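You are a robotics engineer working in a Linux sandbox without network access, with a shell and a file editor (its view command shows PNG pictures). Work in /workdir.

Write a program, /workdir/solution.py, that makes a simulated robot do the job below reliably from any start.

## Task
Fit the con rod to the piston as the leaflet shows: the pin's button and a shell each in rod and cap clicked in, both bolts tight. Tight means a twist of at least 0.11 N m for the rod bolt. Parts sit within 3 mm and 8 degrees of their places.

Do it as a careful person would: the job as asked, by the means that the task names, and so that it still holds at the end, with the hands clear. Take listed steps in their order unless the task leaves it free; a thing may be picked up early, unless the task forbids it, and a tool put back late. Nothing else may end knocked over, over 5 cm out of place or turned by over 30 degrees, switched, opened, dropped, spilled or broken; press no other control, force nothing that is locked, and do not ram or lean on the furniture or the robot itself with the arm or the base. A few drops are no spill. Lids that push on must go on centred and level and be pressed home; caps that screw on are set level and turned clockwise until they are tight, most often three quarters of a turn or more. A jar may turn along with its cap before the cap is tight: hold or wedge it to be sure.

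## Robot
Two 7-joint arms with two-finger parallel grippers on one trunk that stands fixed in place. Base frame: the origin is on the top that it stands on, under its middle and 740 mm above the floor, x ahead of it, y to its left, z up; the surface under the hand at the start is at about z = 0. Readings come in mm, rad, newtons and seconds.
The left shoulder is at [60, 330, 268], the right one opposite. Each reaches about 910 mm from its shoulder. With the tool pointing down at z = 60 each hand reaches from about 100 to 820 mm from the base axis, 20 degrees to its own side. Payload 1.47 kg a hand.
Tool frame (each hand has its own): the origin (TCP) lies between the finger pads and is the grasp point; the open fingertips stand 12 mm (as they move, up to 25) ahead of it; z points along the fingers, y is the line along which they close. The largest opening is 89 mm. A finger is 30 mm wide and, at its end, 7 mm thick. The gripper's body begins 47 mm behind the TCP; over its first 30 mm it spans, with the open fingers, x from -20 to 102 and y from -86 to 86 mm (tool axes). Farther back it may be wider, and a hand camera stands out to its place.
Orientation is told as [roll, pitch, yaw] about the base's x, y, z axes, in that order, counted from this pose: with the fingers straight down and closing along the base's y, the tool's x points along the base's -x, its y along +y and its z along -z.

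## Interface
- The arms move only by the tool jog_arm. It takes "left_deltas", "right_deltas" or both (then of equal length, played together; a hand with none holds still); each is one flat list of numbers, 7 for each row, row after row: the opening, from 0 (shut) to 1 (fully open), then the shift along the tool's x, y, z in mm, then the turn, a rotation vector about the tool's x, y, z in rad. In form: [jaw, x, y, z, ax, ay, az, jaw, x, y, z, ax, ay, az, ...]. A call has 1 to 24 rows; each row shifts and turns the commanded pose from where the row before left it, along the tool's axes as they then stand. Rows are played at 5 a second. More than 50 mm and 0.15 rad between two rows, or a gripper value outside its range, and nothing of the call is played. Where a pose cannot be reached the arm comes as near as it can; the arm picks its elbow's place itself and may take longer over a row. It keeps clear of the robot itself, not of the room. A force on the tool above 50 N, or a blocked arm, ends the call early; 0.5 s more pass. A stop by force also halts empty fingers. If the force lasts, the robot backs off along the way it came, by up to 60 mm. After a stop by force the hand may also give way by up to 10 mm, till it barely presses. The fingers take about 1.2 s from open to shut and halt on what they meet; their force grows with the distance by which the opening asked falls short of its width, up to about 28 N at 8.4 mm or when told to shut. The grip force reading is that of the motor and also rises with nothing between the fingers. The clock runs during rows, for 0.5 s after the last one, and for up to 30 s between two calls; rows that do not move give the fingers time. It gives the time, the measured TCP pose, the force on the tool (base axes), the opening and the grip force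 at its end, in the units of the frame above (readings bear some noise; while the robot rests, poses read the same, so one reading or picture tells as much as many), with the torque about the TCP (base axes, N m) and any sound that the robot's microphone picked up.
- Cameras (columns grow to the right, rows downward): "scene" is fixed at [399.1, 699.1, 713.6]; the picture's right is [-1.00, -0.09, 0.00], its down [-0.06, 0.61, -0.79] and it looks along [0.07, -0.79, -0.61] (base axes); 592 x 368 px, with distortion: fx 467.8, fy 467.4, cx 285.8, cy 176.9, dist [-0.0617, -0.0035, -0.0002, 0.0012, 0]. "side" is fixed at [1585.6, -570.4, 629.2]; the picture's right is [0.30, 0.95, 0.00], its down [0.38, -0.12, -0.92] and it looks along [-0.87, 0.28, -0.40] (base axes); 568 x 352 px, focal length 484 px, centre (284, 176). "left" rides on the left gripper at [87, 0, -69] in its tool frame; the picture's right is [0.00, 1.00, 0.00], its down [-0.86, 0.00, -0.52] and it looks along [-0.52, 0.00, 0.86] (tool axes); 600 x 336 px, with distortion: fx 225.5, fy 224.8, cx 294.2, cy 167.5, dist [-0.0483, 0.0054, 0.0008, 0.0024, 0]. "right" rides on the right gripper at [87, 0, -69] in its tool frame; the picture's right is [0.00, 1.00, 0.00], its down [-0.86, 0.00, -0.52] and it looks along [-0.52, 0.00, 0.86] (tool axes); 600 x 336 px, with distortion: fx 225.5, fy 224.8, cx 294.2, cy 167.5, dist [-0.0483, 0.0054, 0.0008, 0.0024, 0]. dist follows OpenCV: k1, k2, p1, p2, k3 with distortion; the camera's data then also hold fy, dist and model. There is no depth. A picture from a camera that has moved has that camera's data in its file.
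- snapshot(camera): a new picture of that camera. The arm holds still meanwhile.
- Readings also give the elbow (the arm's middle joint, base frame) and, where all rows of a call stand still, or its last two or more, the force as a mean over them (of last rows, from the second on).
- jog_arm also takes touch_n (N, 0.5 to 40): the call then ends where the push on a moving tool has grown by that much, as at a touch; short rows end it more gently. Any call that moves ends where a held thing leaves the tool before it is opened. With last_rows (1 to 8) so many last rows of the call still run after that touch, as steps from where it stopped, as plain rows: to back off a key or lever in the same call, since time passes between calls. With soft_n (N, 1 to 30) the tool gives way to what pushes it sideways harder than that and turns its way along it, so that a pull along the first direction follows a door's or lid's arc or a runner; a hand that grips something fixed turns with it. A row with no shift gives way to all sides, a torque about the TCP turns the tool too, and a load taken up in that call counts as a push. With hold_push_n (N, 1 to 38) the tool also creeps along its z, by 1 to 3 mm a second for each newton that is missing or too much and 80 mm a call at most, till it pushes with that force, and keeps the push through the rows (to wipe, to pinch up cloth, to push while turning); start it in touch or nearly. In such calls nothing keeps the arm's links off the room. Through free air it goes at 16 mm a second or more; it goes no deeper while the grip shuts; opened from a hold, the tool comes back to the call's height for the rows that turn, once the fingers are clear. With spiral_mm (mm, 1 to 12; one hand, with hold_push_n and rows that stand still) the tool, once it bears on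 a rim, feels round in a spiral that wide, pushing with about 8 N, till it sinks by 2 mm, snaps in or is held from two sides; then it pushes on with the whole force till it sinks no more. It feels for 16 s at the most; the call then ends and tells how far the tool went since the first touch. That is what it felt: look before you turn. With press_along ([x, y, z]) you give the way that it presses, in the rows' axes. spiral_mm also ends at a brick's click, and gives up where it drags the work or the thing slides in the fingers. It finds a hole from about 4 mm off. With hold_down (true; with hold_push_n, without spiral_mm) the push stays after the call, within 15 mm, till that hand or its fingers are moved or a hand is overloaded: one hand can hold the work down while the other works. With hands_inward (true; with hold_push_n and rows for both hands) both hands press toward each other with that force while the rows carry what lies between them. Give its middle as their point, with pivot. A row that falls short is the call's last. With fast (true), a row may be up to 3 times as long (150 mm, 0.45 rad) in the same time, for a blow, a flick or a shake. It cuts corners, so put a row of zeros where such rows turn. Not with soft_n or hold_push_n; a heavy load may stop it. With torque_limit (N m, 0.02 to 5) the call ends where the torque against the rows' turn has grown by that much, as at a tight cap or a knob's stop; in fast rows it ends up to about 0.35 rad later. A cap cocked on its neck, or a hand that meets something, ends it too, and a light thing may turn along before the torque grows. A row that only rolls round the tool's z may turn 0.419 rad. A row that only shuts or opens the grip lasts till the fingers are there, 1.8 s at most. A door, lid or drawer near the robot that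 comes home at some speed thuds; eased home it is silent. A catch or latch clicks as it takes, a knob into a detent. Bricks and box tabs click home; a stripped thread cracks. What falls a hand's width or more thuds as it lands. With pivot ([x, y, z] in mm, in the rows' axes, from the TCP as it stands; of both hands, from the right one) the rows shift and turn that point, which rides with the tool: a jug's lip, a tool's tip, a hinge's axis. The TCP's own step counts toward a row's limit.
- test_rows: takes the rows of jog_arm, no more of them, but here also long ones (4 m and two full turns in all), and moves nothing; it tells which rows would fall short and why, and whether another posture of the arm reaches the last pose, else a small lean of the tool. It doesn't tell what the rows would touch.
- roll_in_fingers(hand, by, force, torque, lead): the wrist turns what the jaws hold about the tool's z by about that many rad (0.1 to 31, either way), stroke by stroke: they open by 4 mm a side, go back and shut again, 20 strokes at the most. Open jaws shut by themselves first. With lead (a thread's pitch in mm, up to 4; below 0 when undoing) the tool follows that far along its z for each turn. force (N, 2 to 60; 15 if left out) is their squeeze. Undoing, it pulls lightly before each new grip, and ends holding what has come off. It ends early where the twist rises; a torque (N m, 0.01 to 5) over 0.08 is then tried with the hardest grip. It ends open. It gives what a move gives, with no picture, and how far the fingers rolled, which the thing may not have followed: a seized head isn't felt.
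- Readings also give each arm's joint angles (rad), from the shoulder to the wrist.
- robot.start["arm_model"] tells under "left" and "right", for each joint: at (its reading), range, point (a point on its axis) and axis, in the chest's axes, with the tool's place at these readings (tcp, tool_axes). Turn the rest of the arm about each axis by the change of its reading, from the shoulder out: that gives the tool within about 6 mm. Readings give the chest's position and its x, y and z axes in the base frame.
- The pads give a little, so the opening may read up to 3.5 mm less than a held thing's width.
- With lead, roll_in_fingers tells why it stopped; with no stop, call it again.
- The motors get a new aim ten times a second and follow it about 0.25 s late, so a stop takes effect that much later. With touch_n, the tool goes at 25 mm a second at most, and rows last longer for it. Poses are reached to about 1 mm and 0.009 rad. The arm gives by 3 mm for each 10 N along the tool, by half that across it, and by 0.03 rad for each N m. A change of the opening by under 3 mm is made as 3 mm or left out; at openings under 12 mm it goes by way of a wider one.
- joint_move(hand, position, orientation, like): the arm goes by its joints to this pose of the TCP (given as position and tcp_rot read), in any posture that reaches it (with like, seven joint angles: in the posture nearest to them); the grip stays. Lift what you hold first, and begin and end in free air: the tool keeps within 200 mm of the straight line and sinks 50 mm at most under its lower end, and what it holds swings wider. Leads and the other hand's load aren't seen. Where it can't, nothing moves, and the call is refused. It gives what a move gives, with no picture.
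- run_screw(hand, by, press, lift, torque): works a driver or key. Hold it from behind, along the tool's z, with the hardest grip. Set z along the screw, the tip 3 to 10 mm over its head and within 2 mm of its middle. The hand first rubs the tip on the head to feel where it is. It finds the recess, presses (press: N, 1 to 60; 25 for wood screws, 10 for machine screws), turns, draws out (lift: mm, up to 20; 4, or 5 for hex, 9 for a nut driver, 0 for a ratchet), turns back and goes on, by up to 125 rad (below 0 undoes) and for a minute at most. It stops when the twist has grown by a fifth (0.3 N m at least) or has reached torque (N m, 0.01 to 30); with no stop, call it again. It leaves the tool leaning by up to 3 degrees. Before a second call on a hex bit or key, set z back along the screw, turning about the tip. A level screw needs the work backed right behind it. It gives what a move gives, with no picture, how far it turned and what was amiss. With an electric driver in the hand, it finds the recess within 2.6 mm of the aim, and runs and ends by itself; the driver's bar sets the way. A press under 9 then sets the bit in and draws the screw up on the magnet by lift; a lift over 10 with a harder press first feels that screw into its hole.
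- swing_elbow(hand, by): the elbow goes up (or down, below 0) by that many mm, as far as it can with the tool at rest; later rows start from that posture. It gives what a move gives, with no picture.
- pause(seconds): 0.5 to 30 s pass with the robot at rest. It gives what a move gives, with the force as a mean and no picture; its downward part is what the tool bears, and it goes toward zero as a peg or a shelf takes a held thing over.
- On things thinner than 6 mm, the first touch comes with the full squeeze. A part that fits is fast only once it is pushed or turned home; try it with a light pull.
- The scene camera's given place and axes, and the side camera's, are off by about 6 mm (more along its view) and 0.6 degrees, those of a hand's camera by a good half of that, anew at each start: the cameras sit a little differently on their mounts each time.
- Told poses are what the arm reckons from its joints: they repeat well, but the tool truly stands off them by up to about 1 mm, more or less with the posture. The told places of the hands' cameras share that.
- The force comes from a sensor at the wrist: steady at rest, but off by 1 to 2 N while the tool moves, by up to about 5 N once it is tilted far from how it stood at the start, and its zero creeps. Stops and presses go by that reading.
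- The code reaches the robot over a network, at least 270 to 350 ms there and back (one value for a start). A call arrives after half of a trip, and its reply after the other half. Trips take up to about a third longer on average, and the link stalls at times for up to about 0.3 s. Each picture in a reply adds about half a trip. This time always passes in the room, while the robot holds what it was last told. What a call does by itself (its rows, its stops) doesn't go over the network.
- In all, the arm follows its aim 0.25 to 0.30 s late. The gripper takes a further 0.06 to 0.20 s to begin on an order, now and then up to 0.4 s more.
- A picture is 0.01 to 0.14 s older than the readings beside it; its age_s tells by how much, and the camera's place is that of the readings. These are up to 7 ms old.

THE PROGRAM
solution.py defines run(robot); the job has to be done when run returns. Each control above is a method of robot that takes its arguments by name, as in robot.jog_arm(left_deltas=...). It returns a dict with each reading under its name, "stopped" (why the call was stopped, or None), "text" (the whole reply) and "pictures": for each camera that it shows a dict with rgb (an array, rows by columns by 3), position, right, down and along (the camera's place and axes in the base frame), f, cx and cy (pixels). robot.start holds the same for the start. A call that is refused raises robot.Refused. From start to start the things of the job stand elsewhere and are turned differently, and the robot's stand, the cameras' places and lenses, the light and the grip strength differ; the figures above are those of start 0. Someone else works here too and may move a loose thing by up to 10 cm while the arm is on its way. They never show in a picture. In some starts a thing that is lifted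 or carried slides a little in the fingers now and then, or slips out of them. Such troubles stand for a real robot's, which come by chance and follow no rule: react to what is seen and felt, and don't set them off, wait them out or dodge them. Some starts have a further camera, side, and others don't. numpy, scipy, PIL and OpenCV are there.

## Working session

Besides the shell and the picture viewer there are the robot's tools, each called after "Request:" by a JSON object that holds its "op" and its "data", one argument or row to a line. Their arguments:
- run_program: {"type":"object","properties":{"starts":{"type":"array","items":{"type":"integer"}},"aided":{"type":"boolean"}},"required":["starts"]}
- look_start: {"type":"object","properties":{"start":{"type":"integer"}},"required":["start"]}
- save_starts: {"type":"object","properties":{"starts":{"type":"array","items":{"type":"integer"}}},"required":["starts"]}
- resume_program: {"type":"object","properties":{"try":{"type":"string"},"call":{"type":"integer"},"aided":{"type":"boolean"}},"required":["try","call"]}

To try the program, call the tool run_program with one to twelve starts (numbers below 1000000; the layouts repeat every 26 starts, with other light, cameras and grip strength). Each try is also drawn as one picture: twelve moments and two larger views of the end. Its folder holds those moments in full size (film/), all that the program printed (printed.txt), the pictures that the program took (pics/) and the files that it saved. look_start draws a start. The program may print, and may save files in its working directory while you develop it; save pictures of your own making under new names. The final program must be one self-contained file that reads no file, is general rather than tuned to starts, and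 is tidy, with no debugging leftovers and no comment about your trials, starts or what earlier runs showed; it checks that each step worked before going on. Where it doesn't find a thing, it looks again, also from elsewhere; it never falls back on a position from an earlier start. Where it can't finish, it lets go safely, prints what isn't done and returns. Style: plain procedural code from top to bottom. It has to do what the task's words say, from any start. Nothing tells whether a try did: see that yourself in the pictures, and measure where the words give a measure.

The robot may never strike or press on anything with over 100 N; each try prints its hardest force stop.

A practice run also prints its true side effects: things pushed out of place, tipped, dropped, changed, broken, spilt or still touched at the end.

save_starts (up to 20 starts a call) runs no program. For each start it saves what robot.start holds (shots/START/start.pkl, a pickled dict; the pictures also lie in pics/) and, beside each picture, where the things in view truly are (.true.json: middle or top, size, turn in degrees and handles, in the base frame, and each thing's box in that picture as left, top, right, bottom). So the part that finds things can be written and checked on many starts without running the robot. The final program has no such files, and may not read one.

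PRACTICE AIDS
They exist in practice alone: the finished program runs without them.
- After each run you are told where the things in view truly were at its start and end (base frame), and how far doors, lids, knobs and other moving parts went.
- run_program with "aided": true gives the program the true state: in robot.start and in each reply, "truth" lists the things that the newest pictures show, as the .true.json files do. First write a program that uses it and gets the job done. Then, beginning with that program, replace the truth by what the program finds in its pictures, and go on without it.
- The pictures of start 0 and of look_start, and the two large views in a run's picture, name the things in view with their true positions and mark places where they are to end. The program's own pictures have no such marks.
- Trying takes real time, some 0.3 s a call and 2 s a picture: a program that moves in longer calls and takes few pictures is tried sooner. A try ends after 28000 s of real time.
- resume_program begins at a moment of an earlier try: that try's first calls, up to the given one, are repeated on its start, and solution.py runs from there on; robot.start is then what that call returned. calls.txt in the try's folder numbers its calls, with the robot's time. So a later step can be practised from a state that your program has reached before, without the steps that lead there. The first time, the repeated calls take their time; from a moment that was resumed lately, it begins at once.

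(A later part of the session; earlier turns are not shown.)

Request:
{"op": "run_program", "data": {
  "starts": [167,171,175,177,179,178,180,174,169,181,164,161],
  "aided": true
}}

```text
start 167: the program ran to its end; ended at 3264 s after 1482 calls; force stops 0; side effects: none; picture: runs/046_start167/film.png
truly, at the start (base frame, mm): con rod middle [163.0, -22.0, 12.0], turned 177.0 degrees; gudgeon pin middle [130.0, -429.0, 26.0], turned -90.0 degrees; rod cap middle [316.0, -219.0, 17.0], turned 109.0 degrees; ring dowel middle [27.0, -530.0, 8.0], turned -118.0 degrees; ring dowel middle [191.0, -606.0, 8.0], turned -100.0 degrees; pin button middle [286.0, -645.0, 10.0], turned 150.0 degrees; copper bearing shell middle [297.0, 17.0, 13.0], turned 23.0 degrees; bright bearing shell middle [219.0, 105.0, 13.0], turned -79.0 degrees; rod bolt middle [321.0, -406.0, 6.0], turned 91.0 degrees; rod bolt middle [410.0, -397.0, 6.0], turned 71.0 degrees; leaflet middle [532.0, -86.0, 133.0], turned -110.0 degrees
truly, at the end (base frame, mm): con rod middle [210.0, -249.0, 124.0], turned -90.0 degrees; gudgeon pin middle [209.0, -250.0, 63.0], turned 90.0 degrees; rod cap middle [212.0, -249.0, 219.0], turned -90.0 degrees; ring dowel middle [212.0, -215.0, 204.0], turned 88.0 degrees; pin button middle [177.0, -250.0, 65.0], turned 90.0 degrees; copper bearing shell middle [212.0, -249.0, 190.0], turned 90.0 degrees; bright bearing shell middle [212.0, -249.0, 215.0], turned -90.0 degrees; rod bolt middle [212.0, -215.0, 219.0], turned -40.0 degrees; rod bolt middle [212.0, -283.0, 220.0], turned -91.0 degrees
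the first dowel: the dowel did not go into its seat; trying again
the first dowel: the dowel did not go into its seat; trying again
the first dowel: the dowel did not go into its seat; trying again
the first dowel: the dowel did not go into its seat; trying again
the first dowel: the dowel did not go into its seat; trying again
the first dowel: the dowel did not go into its seat; trying again
the first dowel: the dowel did not go into its seat; trying again
the first dowel: the dowel did not go into its seat; trying again
the first dowel: the dowel did not go into its seat; trying again
the first dowel: the dowel did not go into its seat; trying again
the first dowel: the dowel did not go into its seat; trying again
the first dowel: the dowel did not go into its seat; trying again
the first dowel: the dowel did not go into its seat; trying again
the first dowel: the dowel did not go into its seat; trying again
the first dowel: the dowel did not go into its seat; trying again
the first dowel: the dowel did not go into its seat; trying again
the shell in the cap: the bright shell is not where it was; trying again
the shell in the cap: the bright shell is not where it was; trying again
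the shell in the cap: the bright shell is not where it was; trying again
the shell in the cap: the bright shell lies otherwise than it seemed; trying again
the cap on the rod: the lined cap is not where it was; trying again
the cap on the rod: the lined cap is not where it was; trying again
the cap on the rod: the lined cap is not where it was; trying again
the cap on the rod: the lined cap is not where it was; trying again
The rod is fitted to the piston.

start 171: the program ran to its end; ended at 1467 s after 569 calls; force stops 0; side effects: none; picture: runs/046_start171/film.png
truly, at the start (base frame, mm): con rod middle [70.0, 151.0, 12.0], turned 151.0 degrees; gudgeon pin middle [80.0, -179.0, 26.0], turned -90.0 degrees; rod cap middle [265.0, -110.0, 17.0], turned 63.0 degrees; ring dowel middle [115.0, -128.0, 8.0], turned -86.0 degrees; ring dowel middle [160.0, -161.0, 8.0], turned 74.0 degrees; pin button middle [153.0, -272.0, 10.0], turned -86.0 degrees; copper bearing shell middle [274.0, 68.0, 13.0], turned -160.0 degrees; bright bearing shell middle [285.0, 372.0, 13.0], turned 178.0 degrees; rod bolt middle [304.0, -24.0, 6.0], turned 95.0 degrees; rod bolt middle [42.0, -113.0, 6.0], turned 147.0 degrees; leaflet middle [456.0, 341.0, 133.0], turned -85.0 degrees; parts carton middle [580.0, -440.0, 35.0], turned -93.0 degrees; slipper piston middle [160.0, 0.0, 45.0], turned -90.0 degrees
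truly, at the end (base frame, mm): con rod middle [160.0, 0.0, 115.0], turned -90.0 degrees; gudgeon pin middle [160.0, 0.0, 53.0], turned 90.0 degrees; rod cap middle [160.0, 0.0, 211.0], turned 90.0 degrees; ring dowel middle [160.0, -34.0, 196.0], turned -56.0 degrees; ring dowel middle [159.0, 34.0, 196.0], turned 101.0 degrees; pin button middle [127.0, 0.0, 54.0], turned -90.0 degrees; copper bearing shell middle [160.0, 0.0, 181.0], turned -90.0 degrees; bright bearing shell middle [160.0, 0.0, 207.0], turned 91.0 degrees; rod bolt middle [160.0, 34.0, 211.0], turned -35.0 degrees; rod bolt middle [160.0, -34.0, 211.0], turned -62.0 degrees
The rod is fitted to the piston.

start 175: the program ran to its end; ended at 2785 s after 1411 calls; force stops 0; side effects: none; picture: runs/046_start175/film.png
truly, at the start (base frame, mm): con rod middle [186.0, 184.0, 12.0], turned -159.0 degrees; gudgeon pin middle [130.0, -229.0, 26.0], turned -90.0 degrees; rod cap middle [352.0, -3.0, 17.0], turned -11.0 degrees; ring dowel middle [296.0, -218.0, 8.0], turned -23.0 degrees; pin button middle [380.0, 67.0, 10.0], turned -57.0 degrees; copper bearing shell middle [103.0, 10.0, 13.0], turned -160.0 degrees; bright bearing shell middle [303.0, 126.0, 13.0], turned -102.0 degrees; rod bolt middle [427.0, -175.0, 6.0], turned -18.0 degrees; rod bolt middle [332.0, -289.0, 6.0], turned 89.0 degrees; leaflet middle [531.0, 211.0, 133.0], turned -85.0 degrees; slipper piston middle [210.0, -50.0, 45.0], turned -90.0 degrees; parts carton middle [630.0, -490.0, 35.0], turned -93.0 degrees
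truly, at the end (base frame, mm): con rod middle [269.0, -31.0, 69.0], turned -69.0 degrees; gudgeon pin middle [130.0, -229.0, 26.0], turned -90.0 degrees; rod cap middle [352.0, -3.0, 17.0], turned -11.0 degrees; ring dowel middle [150.0, -401.0, 8.0], turned -124.0 degrees; ring dowel middle [296.0, -218.0, 8.0], turned -23.0 degrees; pin button middle [380.0, 67.0, 10.0], turned -57.0 degrees; copper bearing shell middle [103.0, 10.0, 13.0], turned -160.0 degrees; bright bearing shell middle [303.0, 126.0, 13.0], turned -102.0 degrees; rod bolt middle [427.0, -175.0, 6.0], turned -18.0 degrees; rod bolt middle [332.0, -289.0, 6.0], turned 89.0 degrees
the rod in the piston: the rod has left the fingers; trying again
the rod in the piston: the rod is not where it was; trying again
the rod in the piston: the rod lay where no hand could take it; trying again
the rod in the piston: the rod lay where no hand could take it; trying again
the rod in the piston: the rod lay where no hand could take it; trying again
the rod in the piston: the rod lay where no hand could take it; trying again
the rod in the piston: the rod is not where it was; trying again
the rod in the piston: the rod lay where no hand could take it; trying again
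the rod in the piston: the rod is not where it was; trying again
the rod in the piston: the rod lay where no hand could take it; trying again
the rod in the piston: the rod lay where no hand could take it; trying again
the rod in the piston: the rod is not where it was; trying again
the rod in the piston: the rod lay where no hand could take it; trying again
the rod in the piston: the rod lay where no hand could take it; trying again
the rod in the piston: the rod is not where it was; trying again
the rod in the piston: the rod is not where it was; trying again
the rod in the piston: the rod lay where no hand could take it; trying again
the rod in the piston: the rod is not where it was; trying again
the rod in the piston: the rod lay where no hand could take it; trying again
the rod in the piston: the rod lay where no hand could take it; trying again
Stopped: it failed too often. Not done: the rod in the piston, getting at the piston's bore, the pin, the pin's button, setting the piston as it stood, the first dowel, the second dowel, the shell in the rod, the shell in the cap, the cap on the rod, the first bolt, the second bolt, tightening the first bolt, tightening the second bolt

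start 177: the program ran to its end; ended at 1610 s after 655 calls; force stops 0; side effects: none; picture: runs/046_start177/film.png
truly, at the start (base frame, mm): con rod middle [40.0, 494.0, 12.0], turned -157.0 degrees; gudgeon pin middle [130.0, 71.0, 26.0], turned -90.0 degrees; rod cap middle [324.0, 370.0, 17.0], turned 56.0 degrees; ring dowel middle [342.0, 216.0, 8.0], turned 91.0 degrees; pin button middle [468.0, 114.0, 10.0], turned 16.0 degrees; copper bearing shell middle [242.0, 458.0, 13.0], turned 12.0 degrees; bright bearing shell middle [115.0, 764.0, 13.0], turned -116.0 degrees; rod bolt middle [16.0, 234.0, 6.0], turned -160.0 degrees; parts carton middle [630.0, -190.0, 35.0], turned -93.0 degrees; slipper piston middle [210.0, 250.0, 45.0], turned -90.0 degrees
truly, at the end (base frame, mm): con rod middle [210.0, 250.0, 115.0], turned -90.0 degrees; rod cap middle [210.0, 251.0, 211.0], turned 90.0 degrees; pin button middle [177.0, 250.0, 54.0], turned 90.0 degrees; copper bearing shell middle [210.0, 250.0, 181.0], turned -90.0 degrees; bright bearing shell middle [210.0, 251.0, 207.0], turned 90.0 degrees; rod bolt middle [210.0, 284.0, 211.0], turned -106.0 degrees; rod bolt middle [210.0, 216.0, 211.0], turned -177.0 degrees
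the rod in the piston: the rod has left the fingers; trying again
the second dowel: the dowel lay where no hand could take it; trying again
the second dowel: the dowel has left the fingers; trying again
the shell in the cap: the bright shell is out of this posture's reach; trying again
the shell in the cap: the bright shell has left the fingers; trying again
the first bolt: the bolt has left the fingers; trying again
The rod is fitted to the piston.

start 179: the program ran to its end; ended at 1531 s after 649 calls; force stops 1, the hardest at 50 N; side effects: none; picture: runs/046_start179/film.png
truly, at the start (base frame, mm): con rod middle [230.0, 545.0, 12.0], turned -178.0 degrees; gudgeon pin middle [130.0, 171.0, 26.0], turned -90.0 degrees; rod cap middle [106.0, 686.0, 17.0], turned -172.0 degrees; ring dowel middle [76.0, 95.0, 8.0], turned -113.0 degrees; ring dowel middle [124.0, 252.0, 8.0], turned -114.0 degrees; pin button middle [91.0, 458.0, 10.0], turned 49.0 degrees; copper bearing shell middle [318.0, 634.0, 13.0], turned 171.0 degrees; bright bearing shell middle [316.0, 222.0, 13.0], turned 23.0 degrees; rod bolt middle [235.0, 49.0, 8.0], turned 130.0 degrees; rod bolt middle [169.0, 214.0, 6.0], turned 127.0 degrees; parts carton middle [630.0, -90.0, 35.0], turned -93.0 degrees
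truly, at the end (base frame, mm): con rod middle [210.0, 350.0, 115.0], turned -90.0 degrees; gudgeon pin middle [210.0, 350.0, 54.0], turned -90.0 degrees; rod cap middle [210.0, 351.0, 211.0], turned -90.0 degrees; ring dowel middle [210.0, 384.0, 196.0], turned -52.0 degrees; ring dowel middle [210.0, 316.0, 196.0], turned -56.0 degrees; copper bearing shell middle [210.0, 350.0, 181.0], turned -90.0 degrees; bright bearing shell middle [210.0, 351.0, 207.0], turned -90.0 degrees; rod bolt middle [210.0, 316.0, 211.0], turned -64.0 degrees; rod bolt middle [210.0, 384.0, 211.0], turned -70.0 degrees
the pin: the fingers did not get hold of the pin; trying again
the second dowel: the dowel lay where no hand could take it; trying again
The rod is fitted to the piston.

start 178: the program ran to its end; ended at 1765 s after 739 calls; force stops 0; side effects: none; picture: runs/046_start178/film.png
truly, at the start (base frame, mm): con rod middle [569.0, -136.0, 12.0], turned 52.0 degrees; gudgeon pin middle [241.0, 70.0, 26.0], turned 135.0 degrees; rod cap middle [461.0, -277.0, 17.0], turned 2.0 degrees; ring dowel middle [281.0, 56.0, 8.0], turned 54.0 degrees; ring dowel middle [320.0, 165.0, 8.0], turned 159.0 degrees; pin button middle [-42.0, 75.0, 10.0], turned -115.0 degrees; copper bearing shell middle [704.0, -242.0, 13.0], turned 67.0 degrees; bright bearing shell middle [431.0, -186.0, 13.0], turned 34.0 degrees; rod bolt middle [442.0, 72.0, 6.0], turned 71.0 degrees; rod bolt middle [102.0, 120.0, 6.0], turned 133.0 degrees; leaflet middle [349.0, -561.0, 133.0], turned 129.0 degrees; slipper piston middle [311.0, -113.0, 45.0], turned 135.0 degrees
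truly, at the end (base frame, mm): con rod middle [311.0, -113.0, 115.0], turned -46.0 degrees; gudgeon pin middle [311.0, -114.0, 53.0], turned 135.0 degrees; rod cap middle [311.0, -113.0, 211.0], turned -46.0 degrees; ring dowel middle [335.0, -138.0, 196.0], turned 5.0 degrees; ring dowel middle [287.0, -89.0, 196.0], turned -166.0 degrees; pin button middle [334.0, -91.0, 54.0], turned 135.0 degrees; copper bearing shell middle [311.0, -113.0, 181.0], turned 134.0 degrees; bright bearing shell middle [311.0, -113.0, 207.0], turned -45.0 degrees; rod bolt middle [335.0, -137.0, 211.0], turned -45.0 degrees; rod bolt middle [287.0, -89.0, 211.0], turned 104.0 degrees; leaflet middle [349.0, -561.0, 133.0], turned 129.0 degrees
the pin's button: the button lay where no hand could take it; trying again
the pin's button: the button lay where no hand could take it; trying again
the pin's button: the button lay where no hand could take it; trying again
the pin's button: the button lay where no hand could take it; trying again
the pin's button: the button lay where no hand could take it; trying again
the pin's button: the button lay where no hand could take it; trying again
the pin's button: the button lay where no hand could take it; trying again
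the first dowel: the dowel has left the fingers; trying again
The rod is fitted to the piston.

start 180: the program ran to its end; ended at 1466 s after 586 calls; force stops 0; side effects: none; picture: runs/046_start180/film.png
truly, at the start (base frame, mm): con rod middle [612.0, -382.0, 12.0], turned 33.0 degrees; gudgeon pin middle [312.0, -71.0, 26.0], turned 135.0 degrees; rod cap middle [413.0, -439.0, 17.0], turned 136.0 degrees; ring dowel middle [258.0, -222.0, 8.0], turned 17.0 degrees; ring dowel middle [510.0, -241.0, 8.0], turned -98.0 degrees; pin button middle [311.0, -378.0, 10.0], turned -92.0 degrees; copper bearing shell middle [786.0, -611.0, 13.0], turned 47.0 degrees; bright bearing shell middle [615.0, -195.0, 13.0], turned 51.0 degrees; rod bolt middle [27.0, -140.0, 6.0], turned -86.0 degrees; rod bolt middle [317.0, 41.0, 6.0], turned 117.0 degrees; leaflet middle [373.0, -705.0, 133.0], turned 124.0 degrees; slipper piston middle [382.0, -255.0, 45.0], turned 135.0 degrees
truly, at the end (base frame, mm): con rod middle [381.0, -254.0, 115.0], turned -45.0 degrees; gudgeon pin middle [382.0, -254.0, 54.0], turned 135.0 degrees; rod cap middle [382.0, -254.0, 211.0], turned -45.0 degrees; ring dowel middle [357.0, -230.0, 196.0], turned -150.0 degrees; pin button middle [405.0, -232.0, 54.0], turned 135.0 degrees; copper bearing shell middle [381.0, -254.0, 181.0], turned -45.0 degrees; bright bearing shell middle [382.0, -254.0, 207.0], turned 135.0 degrees; rod bolt middle [357.0, -230.0, 211.0], turned 103.0 degrees; rod bolt middle [405.0, -279.0, 211.0], turned 156.0 degrees; parts carton middle [-226.0, -240.0, 35.0], turned 132.0 degrees
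The rod is fitted to the piston.

start 174: the program ran to its end; ended at 1547 s after 624 calls; force stops 0; side effects: none; picture: runs/046_start174/film.png
truly, at the start (base frame, mm): con rod middle [689.0, -272.0, 12.0], turned 56.0 degrees; gudgeon pin middle [382.0, -71.0, 26.0], turned 135.0 degrees; rod cap middle [647.0, -442.0, 17.0], turned 152.0 degrees; ring dowel middle [331.0, -338.0, 8.0], turned 112.0 degrees; ring dowel middle [331.0, -131.0, 8.0], turned -166.0 degrees; pin button middle [555.0, -332.0, 10.0], turned -107.0 degrees; copper bearing shell middle [674.0, -540.0, 17.0], turned 55.0 degrees; bright bearing shell middle [706.0, -599.0, 12.0], turned -174.0 degrees; rod bolt middle [360.0, -196.0, 6.0], turned 172.0 degrees; rod bolt middle [243.0, 30.0, 6.0], turned 49.0 degrees; leaflet middle [439.0, -657.0, 133.0], turned 139.0 degrees; slipper piston middle [453.0, -255.0, 45.0], turned 135.0 degrees
truly, at the end (base frame, mm): con rod middle [452.0, -254.0, 115.0], turned 134.0 degrees; gudgeon pin middle [453.0, -254.0, 53.0], turned 135.0 degrees; rod cap middle [452.0, -254.0, 211.0], turned -46.0 degrees; ring dowel middle [476.0, -279.0, 196.0], turned -84.0 degrees; ring dowel middle [428.0, -230.0, 196.0], turned -152.0 degrees; pin button middle [476.0, -231.0, 54.0], turned 135.0 degrees; copper bearing shell middle [452.0, -254.0, 181.0], turned 135.0 degrees; bright bearing shell middle [452.0, -254.0, 207.0], turned -46.0 degrees; rod bolt middle [429.0, -230.0, 211.0], turned 14.0 degrees; rod bolt middle [476.0, -279.0, 211.0], turned 73.0 degrees; leaflet middle [439.0, -657.0, 133.0], turned 139.0 degrees
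the rod in the piston: the rod did not go into its seat; trying again
the second bolt: the bolt lay where no hand could take it; trying again
the second bolt: the bolt lies otherwise than it seemed; trying again
The rod is fitted to the piston.

start 169: the program ran to its end; ended at 1199 s after 494 calls; force stops 0; side effects: none; picture: runs/046_start169/film.png
truly, at the start (base frame, mm): con rod middle [666.0, -241.0, 12.0], turned 31.0 degrees; gudgeon pin middle [312.0, 0.0, 26.0], turned 135.0 degrees; rod cap middle [377.0, -348.0, 17.0], turned -173.0 degrees; ring dowel middle [234.0, -258.0, 8.0], turned 28.0 degrees; ring dowel middle [100.0, -96.0, 8.0], turned -169.0 degrees; pin button middle [312.0, -99.0, 9.0], turned -96.0 degrees; copper bearing shell middle [784.0, -334.0, 13.0], turned -167.0 degrees; bright bearing shell middle [452.0, -84.0, 13.0], turned -42.0 degrees; rod bolt middle [157.0, -139.0, 6.0], turned 91.0 degrees; rod bolt middle [279.0, 174.0, 6.0], turned 159.0 degrees; leaflet middle [323.0, -609.0, 133.0], turned 114.0 degrees; slipper piston middle [382.0, -184.0, 45.0], turned 135.0 degrees
truly, at the end (base frame, mm): con rod middle [382.0, -183.0, 115.0], turned -45.0 degrees; gudgeon pin middle [382.0, -184.0, 53.0], turned 134.0 degrees; rod cap middle [382.0, -184.0, 211.0], turned -45.0 degrees; ring dowel middle [406.0, -208.0, 196.0], turned 137.0 degrees; ring dowel middle [358.0, -159.0, 196.0], turned -7.0 degrees; pin button middle [405.0, -161.0, 54.0], turned 135.0 degrees; copper bearing shell middle [382.0, -183.0, 181.0], turned -45.0 degrees; bright bearing shell middle [382.0, -184.0, 207.0], turned -46.0 degrees; rod bolt middle [405.0, -208.0, 211.0], turned 104.0 degrees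; rod bolt middle [358.0, -159.0, 211.0], turned 43.0 degrees; leaflet middle [323.0, -609.0, 133.0], turned 114.0 degrees
the pin's button: the button lies otherwise than it seemed; trying again
The rod is fitted to the piston.

start 181: the program ran to its end; ended at 1374 s after 561 calls; force stops 0; side effects: none; picture: runs/046_start181/film.png
truly, at the start (base frame, mm): con rod middle [712.0, -304.0, 12.0], turned 42.0 degrees; gudgeon pin middle [382.0, -71.0, 26.0], turned 135.0 degrees; rod cap middle [317.0, -314.0, 17.0], turned 159.0 degrees; ring dowel middle [598.0, -183.0, 8.0], turned -88.0 degrees; ring dowel middle [515.0, -188.0, 8.0], turned 166.0 degrees; pin button middle [370.0, -137.0, 10.0], turned -148.0 degrees; copper bearing shell middle [754.0, -541.0, 13.0], turned 171.0 degrees; bright bearing shell middle [652.0, -596.0, 13.0], turned 167.0 degrees; rod bolt middle [358.0, -187.0, 6.0], turned 128.0 degrees; rod bolt middle [180.0, 4.0, 6.0], turned -47.0 degrees; slipper piston middle [453.0, -255.0, 45.0], turned 135.0 degrees; leaflet middle [423.0, -645.0, 133.0], turned 147.0 degrees
truly, at the end (base frame, mm): con rod middle [452.0, -255.0, 115.0], turned 135.0 degrees; gudgeon pin middle [452.0, -254.0, 53.0], turned 135.0 degrees; rod cap middle [452.0, -255.0, 211.0], turned 135.0 degrees; pin button middle [476.0, -232.0, 54.0], turned -45.0 degrees; copper bearing shell middle [452.0, -255.0, 181.0], turned 135.0 degrees; bright bearing shell middle [452.0, -255.0, 207.0], turned -46.0 degrees; rod bolt middle [429.0, -230.0, 211.0], turned -166.0 degrees; rod bolt middle [476.0, -279.0, 211.0], turned 95.0 degrees; leaflet middle [423.0, -645.0, 133.0], turned 147.0 degrees
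the first bolt: the bolt lay where no hand could take it; trying again
the second bolt: the bolt lay where no hand could take it; trying again
The rod is fitted to the piston.

start 164: the program ran to its end; ended at 1392 s after 558 calls; force stops 0; side effects: none; picture: runs/046_start164/film.png
truly, at the start (base frame, mm): con rod middle [625.0, -278.0, 12.0], turned 75.0 degrees; gudgeon pin middle [312.0, 0.0, 26.0], turned 135.0 degrees; rod cap middle [533.0, -128.0, 17.0], turned -148.0 degrees; ring dowel middle [220.0, 27.0, 8.0], turned 87.0 degrees; ring dowel middle [214.0, -203.0, 8.0], turned 64.0 degrees; pin button middle [367.0, -37.0, 10.0], turned 159.0 degrees; copper bearing shell middle [544.0, -530.0, 13.0], turned 41.0 degrees; bright bearing shell middle [559.0, -379.0, 13.0], turned 9.0 degrees; rod bolt middle [462.0, -30.0, 6.0], turned -54.0 degrees; rod bolt middle [28.0, -102.0, 7.0], turned -4.0 degrees; leaflet middle [357.0, -619.0, 133.0], turned 132.0 degrees; slipper piston middle [382.0, -184.0, 45.0], turned 135.0 degrees
truly, at the end (base frame, mm): con rod middle [381.0, -184.0, 115.0], turned -45.0 degrees; gudgeon pin middle [382.0, -184.0, 53.0], turned 135.0 degrees; rod cap middle [381.0, -184.0, 211.0], turned 134.0 degrees; ring dowel middle [358.0, -160.0, 196.0], turned 46.0 degrees; pin button middle [404.0, -161.0, 54.0], turned -44.0 degrees; copper bearing shell middle [381.0, -184.0, 181.0], turned 135.0 degrees; bright bearing shell middle [381.0, -184.0, 207.0], turned -46.0 degrees; rod bolt middle [358.0, -160.0, 211.0], turned 114.0 degrees; rod bolt middle [405.0, -208.0, 211.0], turned -129.0 degrees; leaflet middle [357.0, -619.0, 133.0], turned 132.0 degrees
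the first bolt: the bolt has left the fingers; trying again
The rod is fitted to the piston.

start 161: the program ran to its end; ended at 1373 s after 588 calls; force stops 0; side effects: none; picture: runs/046_start161/film.png
truly, at the start (base frame, mm): con rod middle [642.0, -225.0, 12.0], turned 45.0 degrees; gudgeon pin middle [312.0, 0.0, 26.0], turned 135.0 degrees; rod cap middle [345.0, -321.0, 17.0], turned 172.0 degrees; ring dowel middle [370.0, -31.0, 8.0], turned 153.0 degrees; ring dowel middle [203.0, 47.0, 8.0], turned 76.0 degrees; pin button middle [272.0, -98.0, 10.0], turned 55.0 degrees; copper bearing shell middle [391.0, -408.0, 13.0], turned 142.0 degrees; bright bearing shell middle [514.0, -89.0, 13.0], turned 100.0 degrees; rod bolt middle [205.0, 130.0, 6.0], turned 89.0 degrees; rod bolt middle [201.0, -157.0, 6.0], turned -97.0 degrees; leaflet middle [398.0, -631.0, 133.0], turned 129.0 degrees; slipper piston middle [382.0, -184.0, 45.0], turned 135.0 degrees
truly, at the end (base frame, mm): con rod middle [382.0, -184.0, 115.0], turned -46.0 degrees; gudgeon pin middle [382.0, -184.0, 53.0], turned 135.0 degrees; rod cap middle [382.0, -184.0, 211.0], turned -46.0 degrees; pin button middle [404.0, -161.0, 54.0], turned 135.0 degrees; copper bearing shell middle [382.0, -184.0, 181.0], turned -45.0 degrees; bright bearing shell middle [382.0, -184.0, 207.0], turned -46.0 degrees; rod bolt middle [405.0, -208.0, 211.0], turned 125.0 degrees; rod bolt middle [358.0, -159.0, 211.0], turned 34.0 degrees; leaflet middle [398.0, -631.0, 133.0], turned 129.0 degrees
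the second dowel: the dowel has left the fingers; trying again
the shell in the rod: the copper shell is not where it was; trying again
the shell in the rod: the copper shell is out of this posture's reach; trying again
the second bolt: the bolt has left the fingers; trying again
The rod is fitted to the piston.
```

```bash
cd /workdir; cat tools/lg.sh tools/ev.sh; sh tools/lg.sh 046_start167 4 5 | cut -c1-220 | head -60
```

```text
# lg.sh RUN [from step] [to step]: the notes of a log without the plain moves
f=$(ls -d /workdir/runs/$1* | head -1)/log.txt
awk -v a="${2:-0}" -v b="${3:-99}" '/^===== [0-9]/{s=$2+0;on=(s>=a&&s<=b)} on||(a<0)' $f | grep -E "#|=====|!!!|stopped|heard|went since|Error|roll${X:+|$X}" | grep -v -E "# (review|take${N:+|$N})|REFUSED" | sed -E 's/stopped in row/row/; s/right hand: |left hand: //; s/ pis:.*\] \[/ [/; s/jog_a //; s/ +/ /g; s/\. / /g' | cut -c1-${W:-150}
# ev.sh RUN step short-kind: condensed events of a step
grep -E "#|=====|!!!|TEST" runs/$1/log.txt | sed -n "/===== $2 /,/===== $(($2+1)) /p" | sed -E "s/# review.*($3[0-9] [0-9]+).*/R \1/; s/# review.*/R -/; s/; trying again| trying again//; s/!!! [^:]*: //; s/\[[0-9. ]*\] *([0-9]+s)?$//; s/ +/ /g; s/# identify [a-z ]*/I /; s/# (examine|refresh).*/E/; s/\. / /g; s/\] \[[^]]*\] TRUE/] T/" | cut -c1-${W:-80} | tr '\n' ';' | cut -c1-${C:-3000}; echo
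===== 4 setting the piston as it stood call 205 374s
 # refresh [ 0.11 0.11 -0.22] [0.71 0.7 ] 
221 r r: 11 touc: 14 [209.6 -250.0 191.4] f [1.1 0.2 -7.9] g 24.1 row 8 touch 
222 r r: 2 hold: 8 spir: 3 pres: [0.0 0.0 1.0] [210.0 -251.3 191.8] f [1.6 1.4 -3.0] g 24.1 [the right tool went since the first touch: [0.0 -1.3 0.2]
 # turn_round 43s
===== 5 the first dowel call 224 417s
 # identify dowel 0 0.42 [ 191 -606 8.] [-0 0 -0.] TRUE [-0.2 -0.4 0.4] tilt 0/0 [0.76 0.77 0.76 0.77] 
 # identify dowel 0 0.38 [ 191 -606 7.] [ 0.1 0.1 -0.3] TRUE [-0.2 -0.4 0.7] tilt 0/0 [0.26 0.27 0.26 0.27] 
 # examine dowel [ 0 0.1 0.1 -0.1 -0.1 0 ] TRUE [ 0.4 0 -0.4] tilt 0/0 [0.33 0.36 0.38 0.39] 
 # fetch right 1.0 [ 0 0 -1.] 20s
 # examine dowel [-0.4 -0 -0.4 0 -0.3 -0 ] TRUE [ 0.4 -0.1 -1 ] tilt 0/0 [0.37 0.43 0.43 0.44] 
 # refresh [ 0.33 0.21 -0.24] [0.47 0.47] 
249 r r: 8 touc: 4 [210.5 -216.3 236.1] f [0.4 0.0 0.4] g 11.5 row 4 touch 
250 r r: 2 hold: 6 spir: 2.5 pres: [-0.0 0.01 1.0] [207.6 -216.1 230.1] f [2.1 0.0 0.6] g 11.5 row 2 it sank and bears again or is held from two sides
 # examine dowel [-0.2 -0.1 -0.2 0.1 -0.2 0 ] TRUE [ 0.9 -0.3 -0.4] tilt 0/0 [0.42 0.45 0.46 0.46] 
 # refresh [0.21 0.25 0.28] [0.51 0.51] 
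258 r r: 8 touc: 4 [211.6 -216.4 234.2] f [0.7 0.5 0.3] g 11.5 row 5 touch 
259 r r: 2 hold: 6 spir: 3.5 pres: [-0.01 0.01 1.0] [207.7 -215.8 229.9] f [2.4 0.3 0.7] g 11.5 row 2 it sank and bears again or is held from two side
 # examine dowel [-0.1 0 -0.1 0 0 0 ] TRUE [ 1.1 -0.7 -0.3] tilt 1/1 [0.4 0.4 0.42 0.41] 
 # refresh [0.41 0.23 0.28] [0.51 0.5 ] 
266 r r: 8 touc: 4 [211.9 -216.0 234.3] f [0.4 0.6 0.8] g 11.5 row 5 touch 
267 r r: 2 hold: 6 spir: 4.5 pres: [-0.01 0.0 1.0] [207.9 -215.4 229.8] f [2.3 0.6 0.8] g 11.5 row 2 it sank and bears again or is held from two sides
 # examine dowel [ 0.1 -0 0.1 -0 -0.1 -0 ] TRUE [ 0.5 0.6 -0.2] tilt 1/0 [0.47 0.48 0.48 0.48] 
275 r r: 5 touc: 4 [319.8 -75.2 33.6] f [0.7 0.0 1.1] g 11.5 row 5 touch 
 # put_down 18s
!!! the first dowel: the dowel did not go into its seat; trying again
 # identify dowel 0 0.32 [320 -74 8.] [ 0 -0 -0.] TRUE [-0.1 -0 0.1] tilt 0/0 [0.34 0.36 0.34 0.37] 
 # identify dowel 0 0.4 [320 -74 8.] [ 0.1 -0 -0.3] TRUE [-0.2 0 0.3] tilt 0/0 [0.28 0.28 0.26 0.25] 
 # examine dowel [-0.2 0.1 -1.1 0.1 0.4 0 ] TRUE [-0 -0.6 1.2] tilt 0/0 [0.35 0.45 0.46 0.45] 4s
 # fetch right 0.7 [-0.01 0 -1 ] 17s
 # examine dowel [-0.1 0.1 -0.1 -0 0.1 0 ] TRUE [-0.2 0.4 0.4] tilt 1/0 [0.37 0.39 0.4 0.41] 
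 # refresh [0.08 0.68 0.01] [0.46 0.45] 
298 r r: 8 touc: 4 [210.5 -214.5 234.8] f [0.9 0.3 0.6] g 11.5 row 5 touch 
299 r r: 2 hold: 6 spir: 2.5 pres: [0.01 -0.0 1.0] [209.4 -214.9 229.6] f [3.2 1.5 6.1] g 11.5 [the right tool went since the first touch: [-1.2 -0.1 
 # examine dowel [-0.1 0.1 -0.1 -0 0 -0 ] TRUE [ 0.7 -0.2 0.9] tilt 1/0 [0.37 0.36 0.37 0.38] 
 # refresh [0.11 0.39 0.31] [0.46 0.46] 
307 r r: 8 touc: 4 [210.8 -215.9 235.6] f [1.1 0.3 0.9] g 11.5 row 4 touch 
308 r r: 2 hold: 6 spir: 3.5 pres: [0.01 -0.0 1.0] [208.0 -214.4 229.8] f [2.4 0.3 1.1] g 11.5 row 2 it sank and bears again or is held from two sides
 # examine dowel [-0 0 -0 0 0.1 -0 ] TRUE [ 0 -0.2 1 ] tilt 1/0 [0.38 0.35 0.37 0.37] 
 # refresh [0.3 0.61 0.1 ] [0.46 0.46] 
315 r r: 8 touc: 4 [210.8 -214.5 229.6] f [1.3 0.1 1.1] g 11.5 row 6 touch 
316 r r: 2 hold: 6 spir: 4.5 pres: [0.01 0.0 1.0] [211.1 -218.7 230.5] f [0.6 0.3 0.6] g 11.5 row 2 it sank and bears again or is held from two sides;
 # examine dowel [ 0.1 -0.1 0.1 0 0.2 0 ] TRUE [-0 -0.2 0.5] tilt 1/0 [0.44 0.45 0.46 0.46] 
324 r r: 5 touc: 4 [320.3 -75.1 33.5] f [0.8 -0.3 1.5] g 11.5 row 5 touch 
 # put_down 22s
!!! the first dowel: the dowel did not go into its seat; trying again
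 # identify dowel 0 0.54 [321 -75 8.] [ 0 0 -0.] TRUE [-0.7 0 0 ] tilt 0/0 [0.85 0.85] 
 # identify dowel 0 0.53 [321 -75 8.] [-0.1 0.1 0 ] TRUE [-0.6 -0 0 ] tilt 0/0 [0.82 0.82] 
 # examine dowel [-0.3 0.1 -0.3 -0 -0.2 -0 ] TRUE [-0.4 0.7 0.6] tilt 0/0 [0.56] 
 # fetch right 0.8 [ 0.01 0 -1 ] 13s
 # examine dowel [-0.2 -0.1 -0.2 0 0 0 ] TRUE [-0.3 -0.6 0.6] tilt 0/0 [0.45 0.46 0.46 0.45] 
 # refresh [ 0.4 0.05 -0.08] [0.4 0.41] 
345 r r: 8 touc: 4 [210.4 -215.8 236.6] f [0.7 -0.2 0.9] g 11.9 row 4 touch 
346 r r: 2 hold: 6 spir: 2.5 pres: [-0.01 -0.0 1.0] [208.8 -213.7 229.9] f [2.5 -1.3 1.5] g 11.9 row 2 it sank and bears again or is held from two sid
 # examine dowel [-0.1 0 -0.1 -0 -0 0 ] TRUE [-0.3 0.2 0.7] tilt 1/1 [0.46 0.46 0.46 0.47] 
 # refresh [0.1 0.39 0.28] [0.43 0.44] 
353 r r: 8 touc: 4 [209.1 -215.3 236.0] f [0.7 0.1 0.9] g 11.9 row 5 touch 
354 r r: 2 hold: 6 spir: 3.5 pres: [-0.0 0.0 1.0] [210.7 -214.9 229.8] f [1.3 0.5 1.9] g 11.9 row 2 it sank and bears again or is held from two sides;
 # examine dowel [-0 0 -0 -0 0 0.] TRUE [-0.2 -0.2 0.7] tilt 1/1 [0.47 0.47 0.49 0.48] 
 # refresh [0.2 0.48 0.43] [0.44 0.45] 
```

View /workdir/runs/046_start175/film.png

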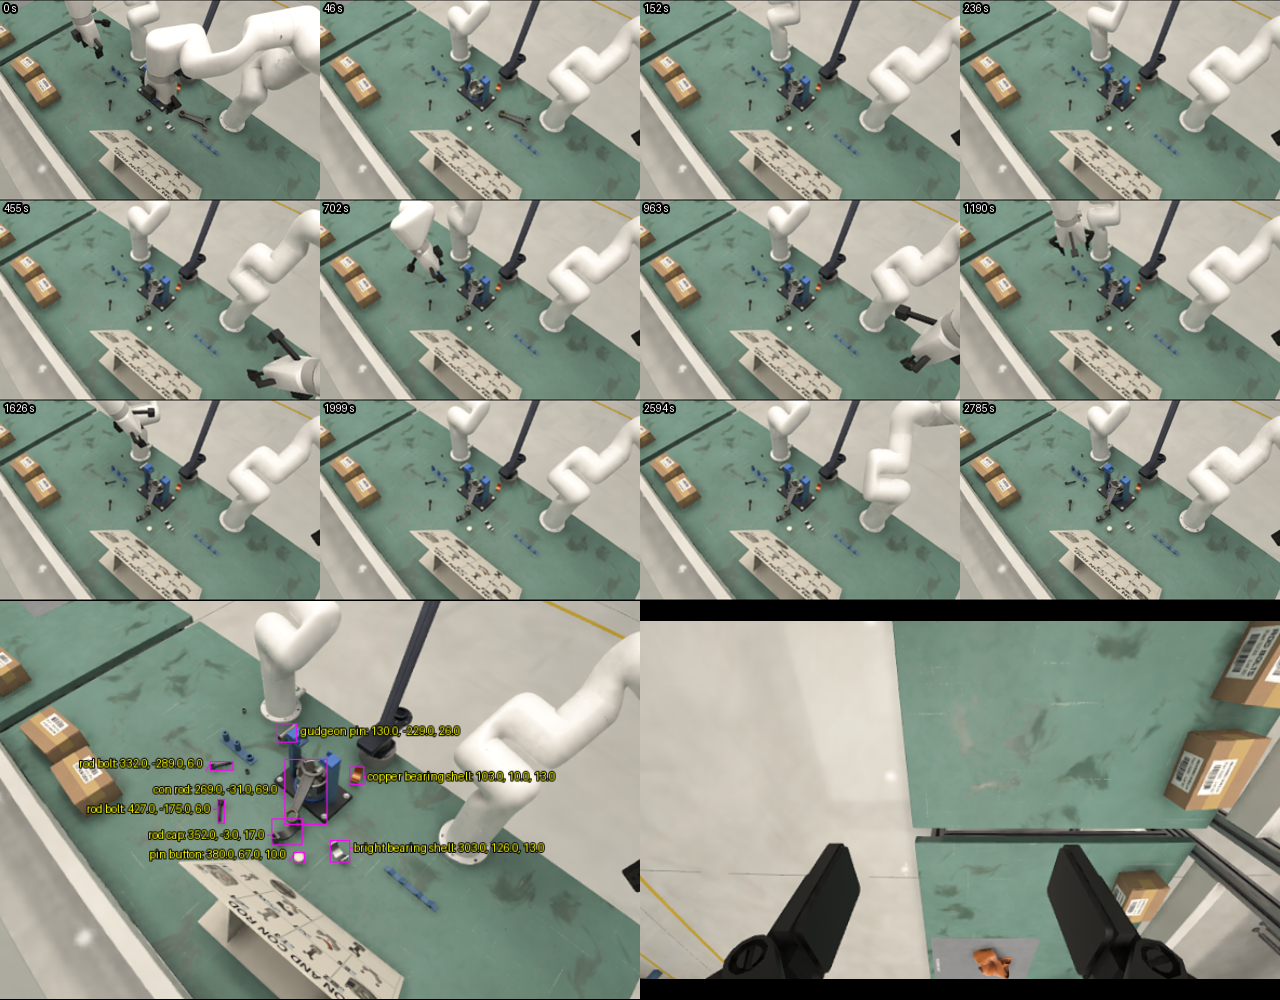

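```bash
cd /workdir && sed -n '/===== 0 /,$p' runs/046_start175/log.txt | head -42 | cut -c1-170; for d in runs/0[34]*; do grep -A1 "touc: 14" $d/log.txt 2>/dev/null | grep -E "touc: 14|spir" | sed -E 's/ +/ /g' | awk -v d=$d '{printf "%s %s | ", (NR==1?d:""), $0} END{if(NR)print ""}' | sed -E 's/(jog_a|stopped in|touch|g 2[0-9.]+|pres: [^]]*]|[lr] [lr]: [0-9]+|hold: 8 spir:)//g; s/ +/ /g' | cut -c1-250; done
```

```text
===== 0 the rod in the piston call 52 179s
53 joint r [471.2 -107.7 184.2] f [0.0 -0.2 0.4] g 88.8  dq 0.01
54 joint r [186.1 182.9 139.2] f [0.0 -0.2 0.3] g 88.8  dq 0.01
55 jog_a r r: 2 [186.3 182.8 139.2] f [-0.1 -0.2 0.2] g 36.8  
56 snapshot right
  # review [rod0 41 bri0 58 cap0 25 pin0 25 bol0 25 bol0 25 cop0 25 but0 25 dow0 25 dow0 25] 7s
  # identify rod 0 0.43 [186. 184. 11.] [-0.  0. -0.2] TRUE [-0.2 0.2 0.5] tilt 90/90 [0.64 0.66 0.64 0.66] 
57 jog_a r r: 4 [186.6 183.1 78.1] f [-0.2 -0.3 0.2] g 36.8  
58 snapshot right
  # identify rod 0 0.4 [186. 184. 11.] [ 0.1 0. -0.2] TRUE [-0.3 0.2 0.7] tilt 90/90 [0.61 0.62 0.61 0.62] 
59 jog_a r r: 1 [186.6 183.0 78.1] f [0.0 -0.3 0.2] g 36.8  
60 jog_a r r: 13 touc: 5 [186.4 183.4 27.7] f [-0.1 -0.4 0.1] g 36.8  
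61 jog_a r r: 2 [186.3 183.2 27.7] f [-0.1 -0.1 0.1] g 26.8  
62 jog_a r r: 7 [186.2 182.8 95.1] f [-0.2 -0.4 -4.1] g 26.8  
63 snapshot right
  # examine rod [ 0.  0.2 0.1 0. -0.2 0. ] TRUE [-0.6 -0.1 -0.4] tilt 90/90 [0.56] 
  # take rod right [6] 5.8 29s
  # fetch right 4.0 [-0.99 -0.  -0.12] 32s
64 joint r [303.7 103.9 144.7] f [0.0 -0.5 -3.8] g 26.8  dq 0.01
65 joint r [386.2 -6.8 137.1] f [-0.1 -0.4 -4.1] g 26.8  dq 0.01
66 joint r [423.4 -140.8 149.0] f [0.3 -0.3 -3.7] g 26.8  dq 0.01
67 joint r [359.4 -94.3 200.8] f [0.0 -0.3 -3.7] g 26.8  dq 0.01
68 joint r [315.8 -49.8 274.6] f [-0.3 -0.1 -3.7] g 26.8  dq 0.02
69 joint r [315.7 -50.2 215.0] f [0.0 -0.2 -3.7] g 26.8  dq 0.01
70 jog_a r r: 5 touc: 12 [316.1 -50.4 160.0] f [0.1 -0.2 -3.6] g 26.8  
71 snapshot right
  # examine rod [-0.  0.  0.  0.1 -0.1 0. ] TRUE [ 0.6 -0.3 -0.3] tilt 0/0 [0.45 0.46 0.46 0.46] 
  # refresh [0.35 0.57 0.29] pis: [0.2 -0.1 0.0 0.0 0.0 -0.2] [-90.0 45.0] [0.48 0.48] 
72 jog_a r r: 1 [316.4 -49.6 160.3] f [0.0 -0.2 -3.7] g 26.8  
73 jog_a r r: 12 touc: 6 [279.6 -50.4 159.8] f [0.1 -0.3 0.3] g 0.0 stopped in row 5 right hand: the held thing left the tool; the commanded pose is now the measured one 
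74 pause r seco: 1.0 [279.6 -50.3 159.7] f [0.3 -0.2 0.5] g 0.0  
!!! the rod in the piston: the rod has left the fingers; trying again
75 joint r [291.6 -55.1 164.1] f [0.0 -0.2 0.7] g 0.0  dq 0.01
76 joint r [277.7 162.2 464.0] f [0.0 -0.2 0.3] g 0.0  dq 0.05
77 joint r [11.0 33.7 915.6] f [-0.2 -0.2 0.0] g 0.0  dq 0.01
78 joint r [379.4 57.0 497.6] f [-0.1 -0.2 0.3] g 0.0  dq 0.01
79 joint r [357.2 -213.6 217.3] f [0.0 -0.4 0.2] g 0.0  dq 0.01
80 jog_a r r: 2 [357.3 -215.3 217.3] f [0.0 -0.4 0.1] g 88.8  
81 snapshot right
  # review [cap0 41 pin0 43 bri0 43 but0 50 dow0 42 bol0 25 bol0 25 dow0 25 cop0 13] 8s
82 joint r [372.1 -52.1 196.1] f [0.2 -0.3 0.2] g 88.8  dq 0.00
83 snapshot right
runs/036_start11 23 touc: 14 [209.5 -250.3 181.7] f [2.0 1.5 3.1] | 
runs/037_start11 115 touc: 14 [210.1 -250.2 181.8] f [-1.0 -0.2 4.1] | 227 touc: 14 [210.4 -249.9 183.0] f [-1.3 -0.9 1.3] | 
runs/037_start15 123 touc: 14 [160.4 -0.4 181.7] f [-0.4 -0.8 5.6] | 
runs/037_start19 101 touc: 14 [209.4 -48.8 183.1] f [-2.0 -4.2 6.5] | 203 touc: 14 [209.9 -48.8 182.0] f [1.4 -0.3 0.7] | 
runs/037_start21 100 touc: 14 [210.4 250.1 183.0] f [-2.8 0.9 6.4] | 195 touc: 14 [210.6 250.2 183.4] f [-0.4 0.0 0.7] | 
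runs/037_start23 123 touc: 14 [209.7 350.1 182.6] f [-2.6 -1.0 6.3] [head pan tilt: [0.995 1.019]] | 271 touc: 14 [210.5 349.2 191.0] f [1.4 0.8 -6.2] row 9 left hand: [head pan tilt: [0.995 1.019]] | 272 3 [209.9 350.3 183.0] f [-0.1 0.3 -6.5] row 2
runs/039_start119 124 touc: 14 [160.2 -0.5 183.2] f [-2.1 4.2 7.0] | 218 touc: 14 [160.2 -0.7 188.2] f [0.6 -1.7 -6.1] row 11 left hand: | 219 3 [160.0 -0.5 185.9] f [0.6 -1.4 -10.1] row 2 left hand: it sank and bears again or is held from two sides;
runs/043_start11 145 touc: 14 [209.3 -249.6 182.9] f [-0.5 -6.4 5.4] | 
runs/043_start21 204 touc: 14 [210.5 249.5 183.0] f [-2.9 2.4 5.7] | 
runs/046_start167 112 touc: 14 [210.0 -250.4 182.2] f [-2.0 -1.8 4.1] | 221 touc: 14 [209.6 -250.0 191.4] f [1.1 0.2 -7.9] row 8 right hand: | 222 3 [210.0 -251.3 191.8] f [1.6 1.4 -3.0] [the right tool went since the first : [0.0 -1.3 0.2]] | 
runs/046_start171 127 touc: 14 [159.4 -0.3 183.0] f [-1.8 1.4 5.2] | 220 touc: 14 [160.1 -0.6 191.8] f [0.0 1.0 -6.2] row 10 right hand: | 221 3 [160.4 1.1 183.4] f [-0.5 0.6 -6.2] row 2 right hand: it sank and bears again or is held from two sides; 
runs/046_start177 125 touc: 14 [210.5 248.8 181.9] f [-0.8 0.3 5.1] | 215 touc: 14 [210.1 249.6 181.5] f [-0.9 0.7 0.8] | 
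runs/046_start179 115 touc: 14 [209.9 350.0 182.7] f [-2.8 6.6 5.3] [head pan tilt: [0.62 1.08]] | 227 touc: 14 [209.9 350.3 191.8] f [0.7 -0.5 -6.7] row 9 left hand: [head pan tilt: [0.62 1.08]] | 228 3 [210.2 348.7 183.1] f [0.3 0.0 -5.3] row 2 lef
```

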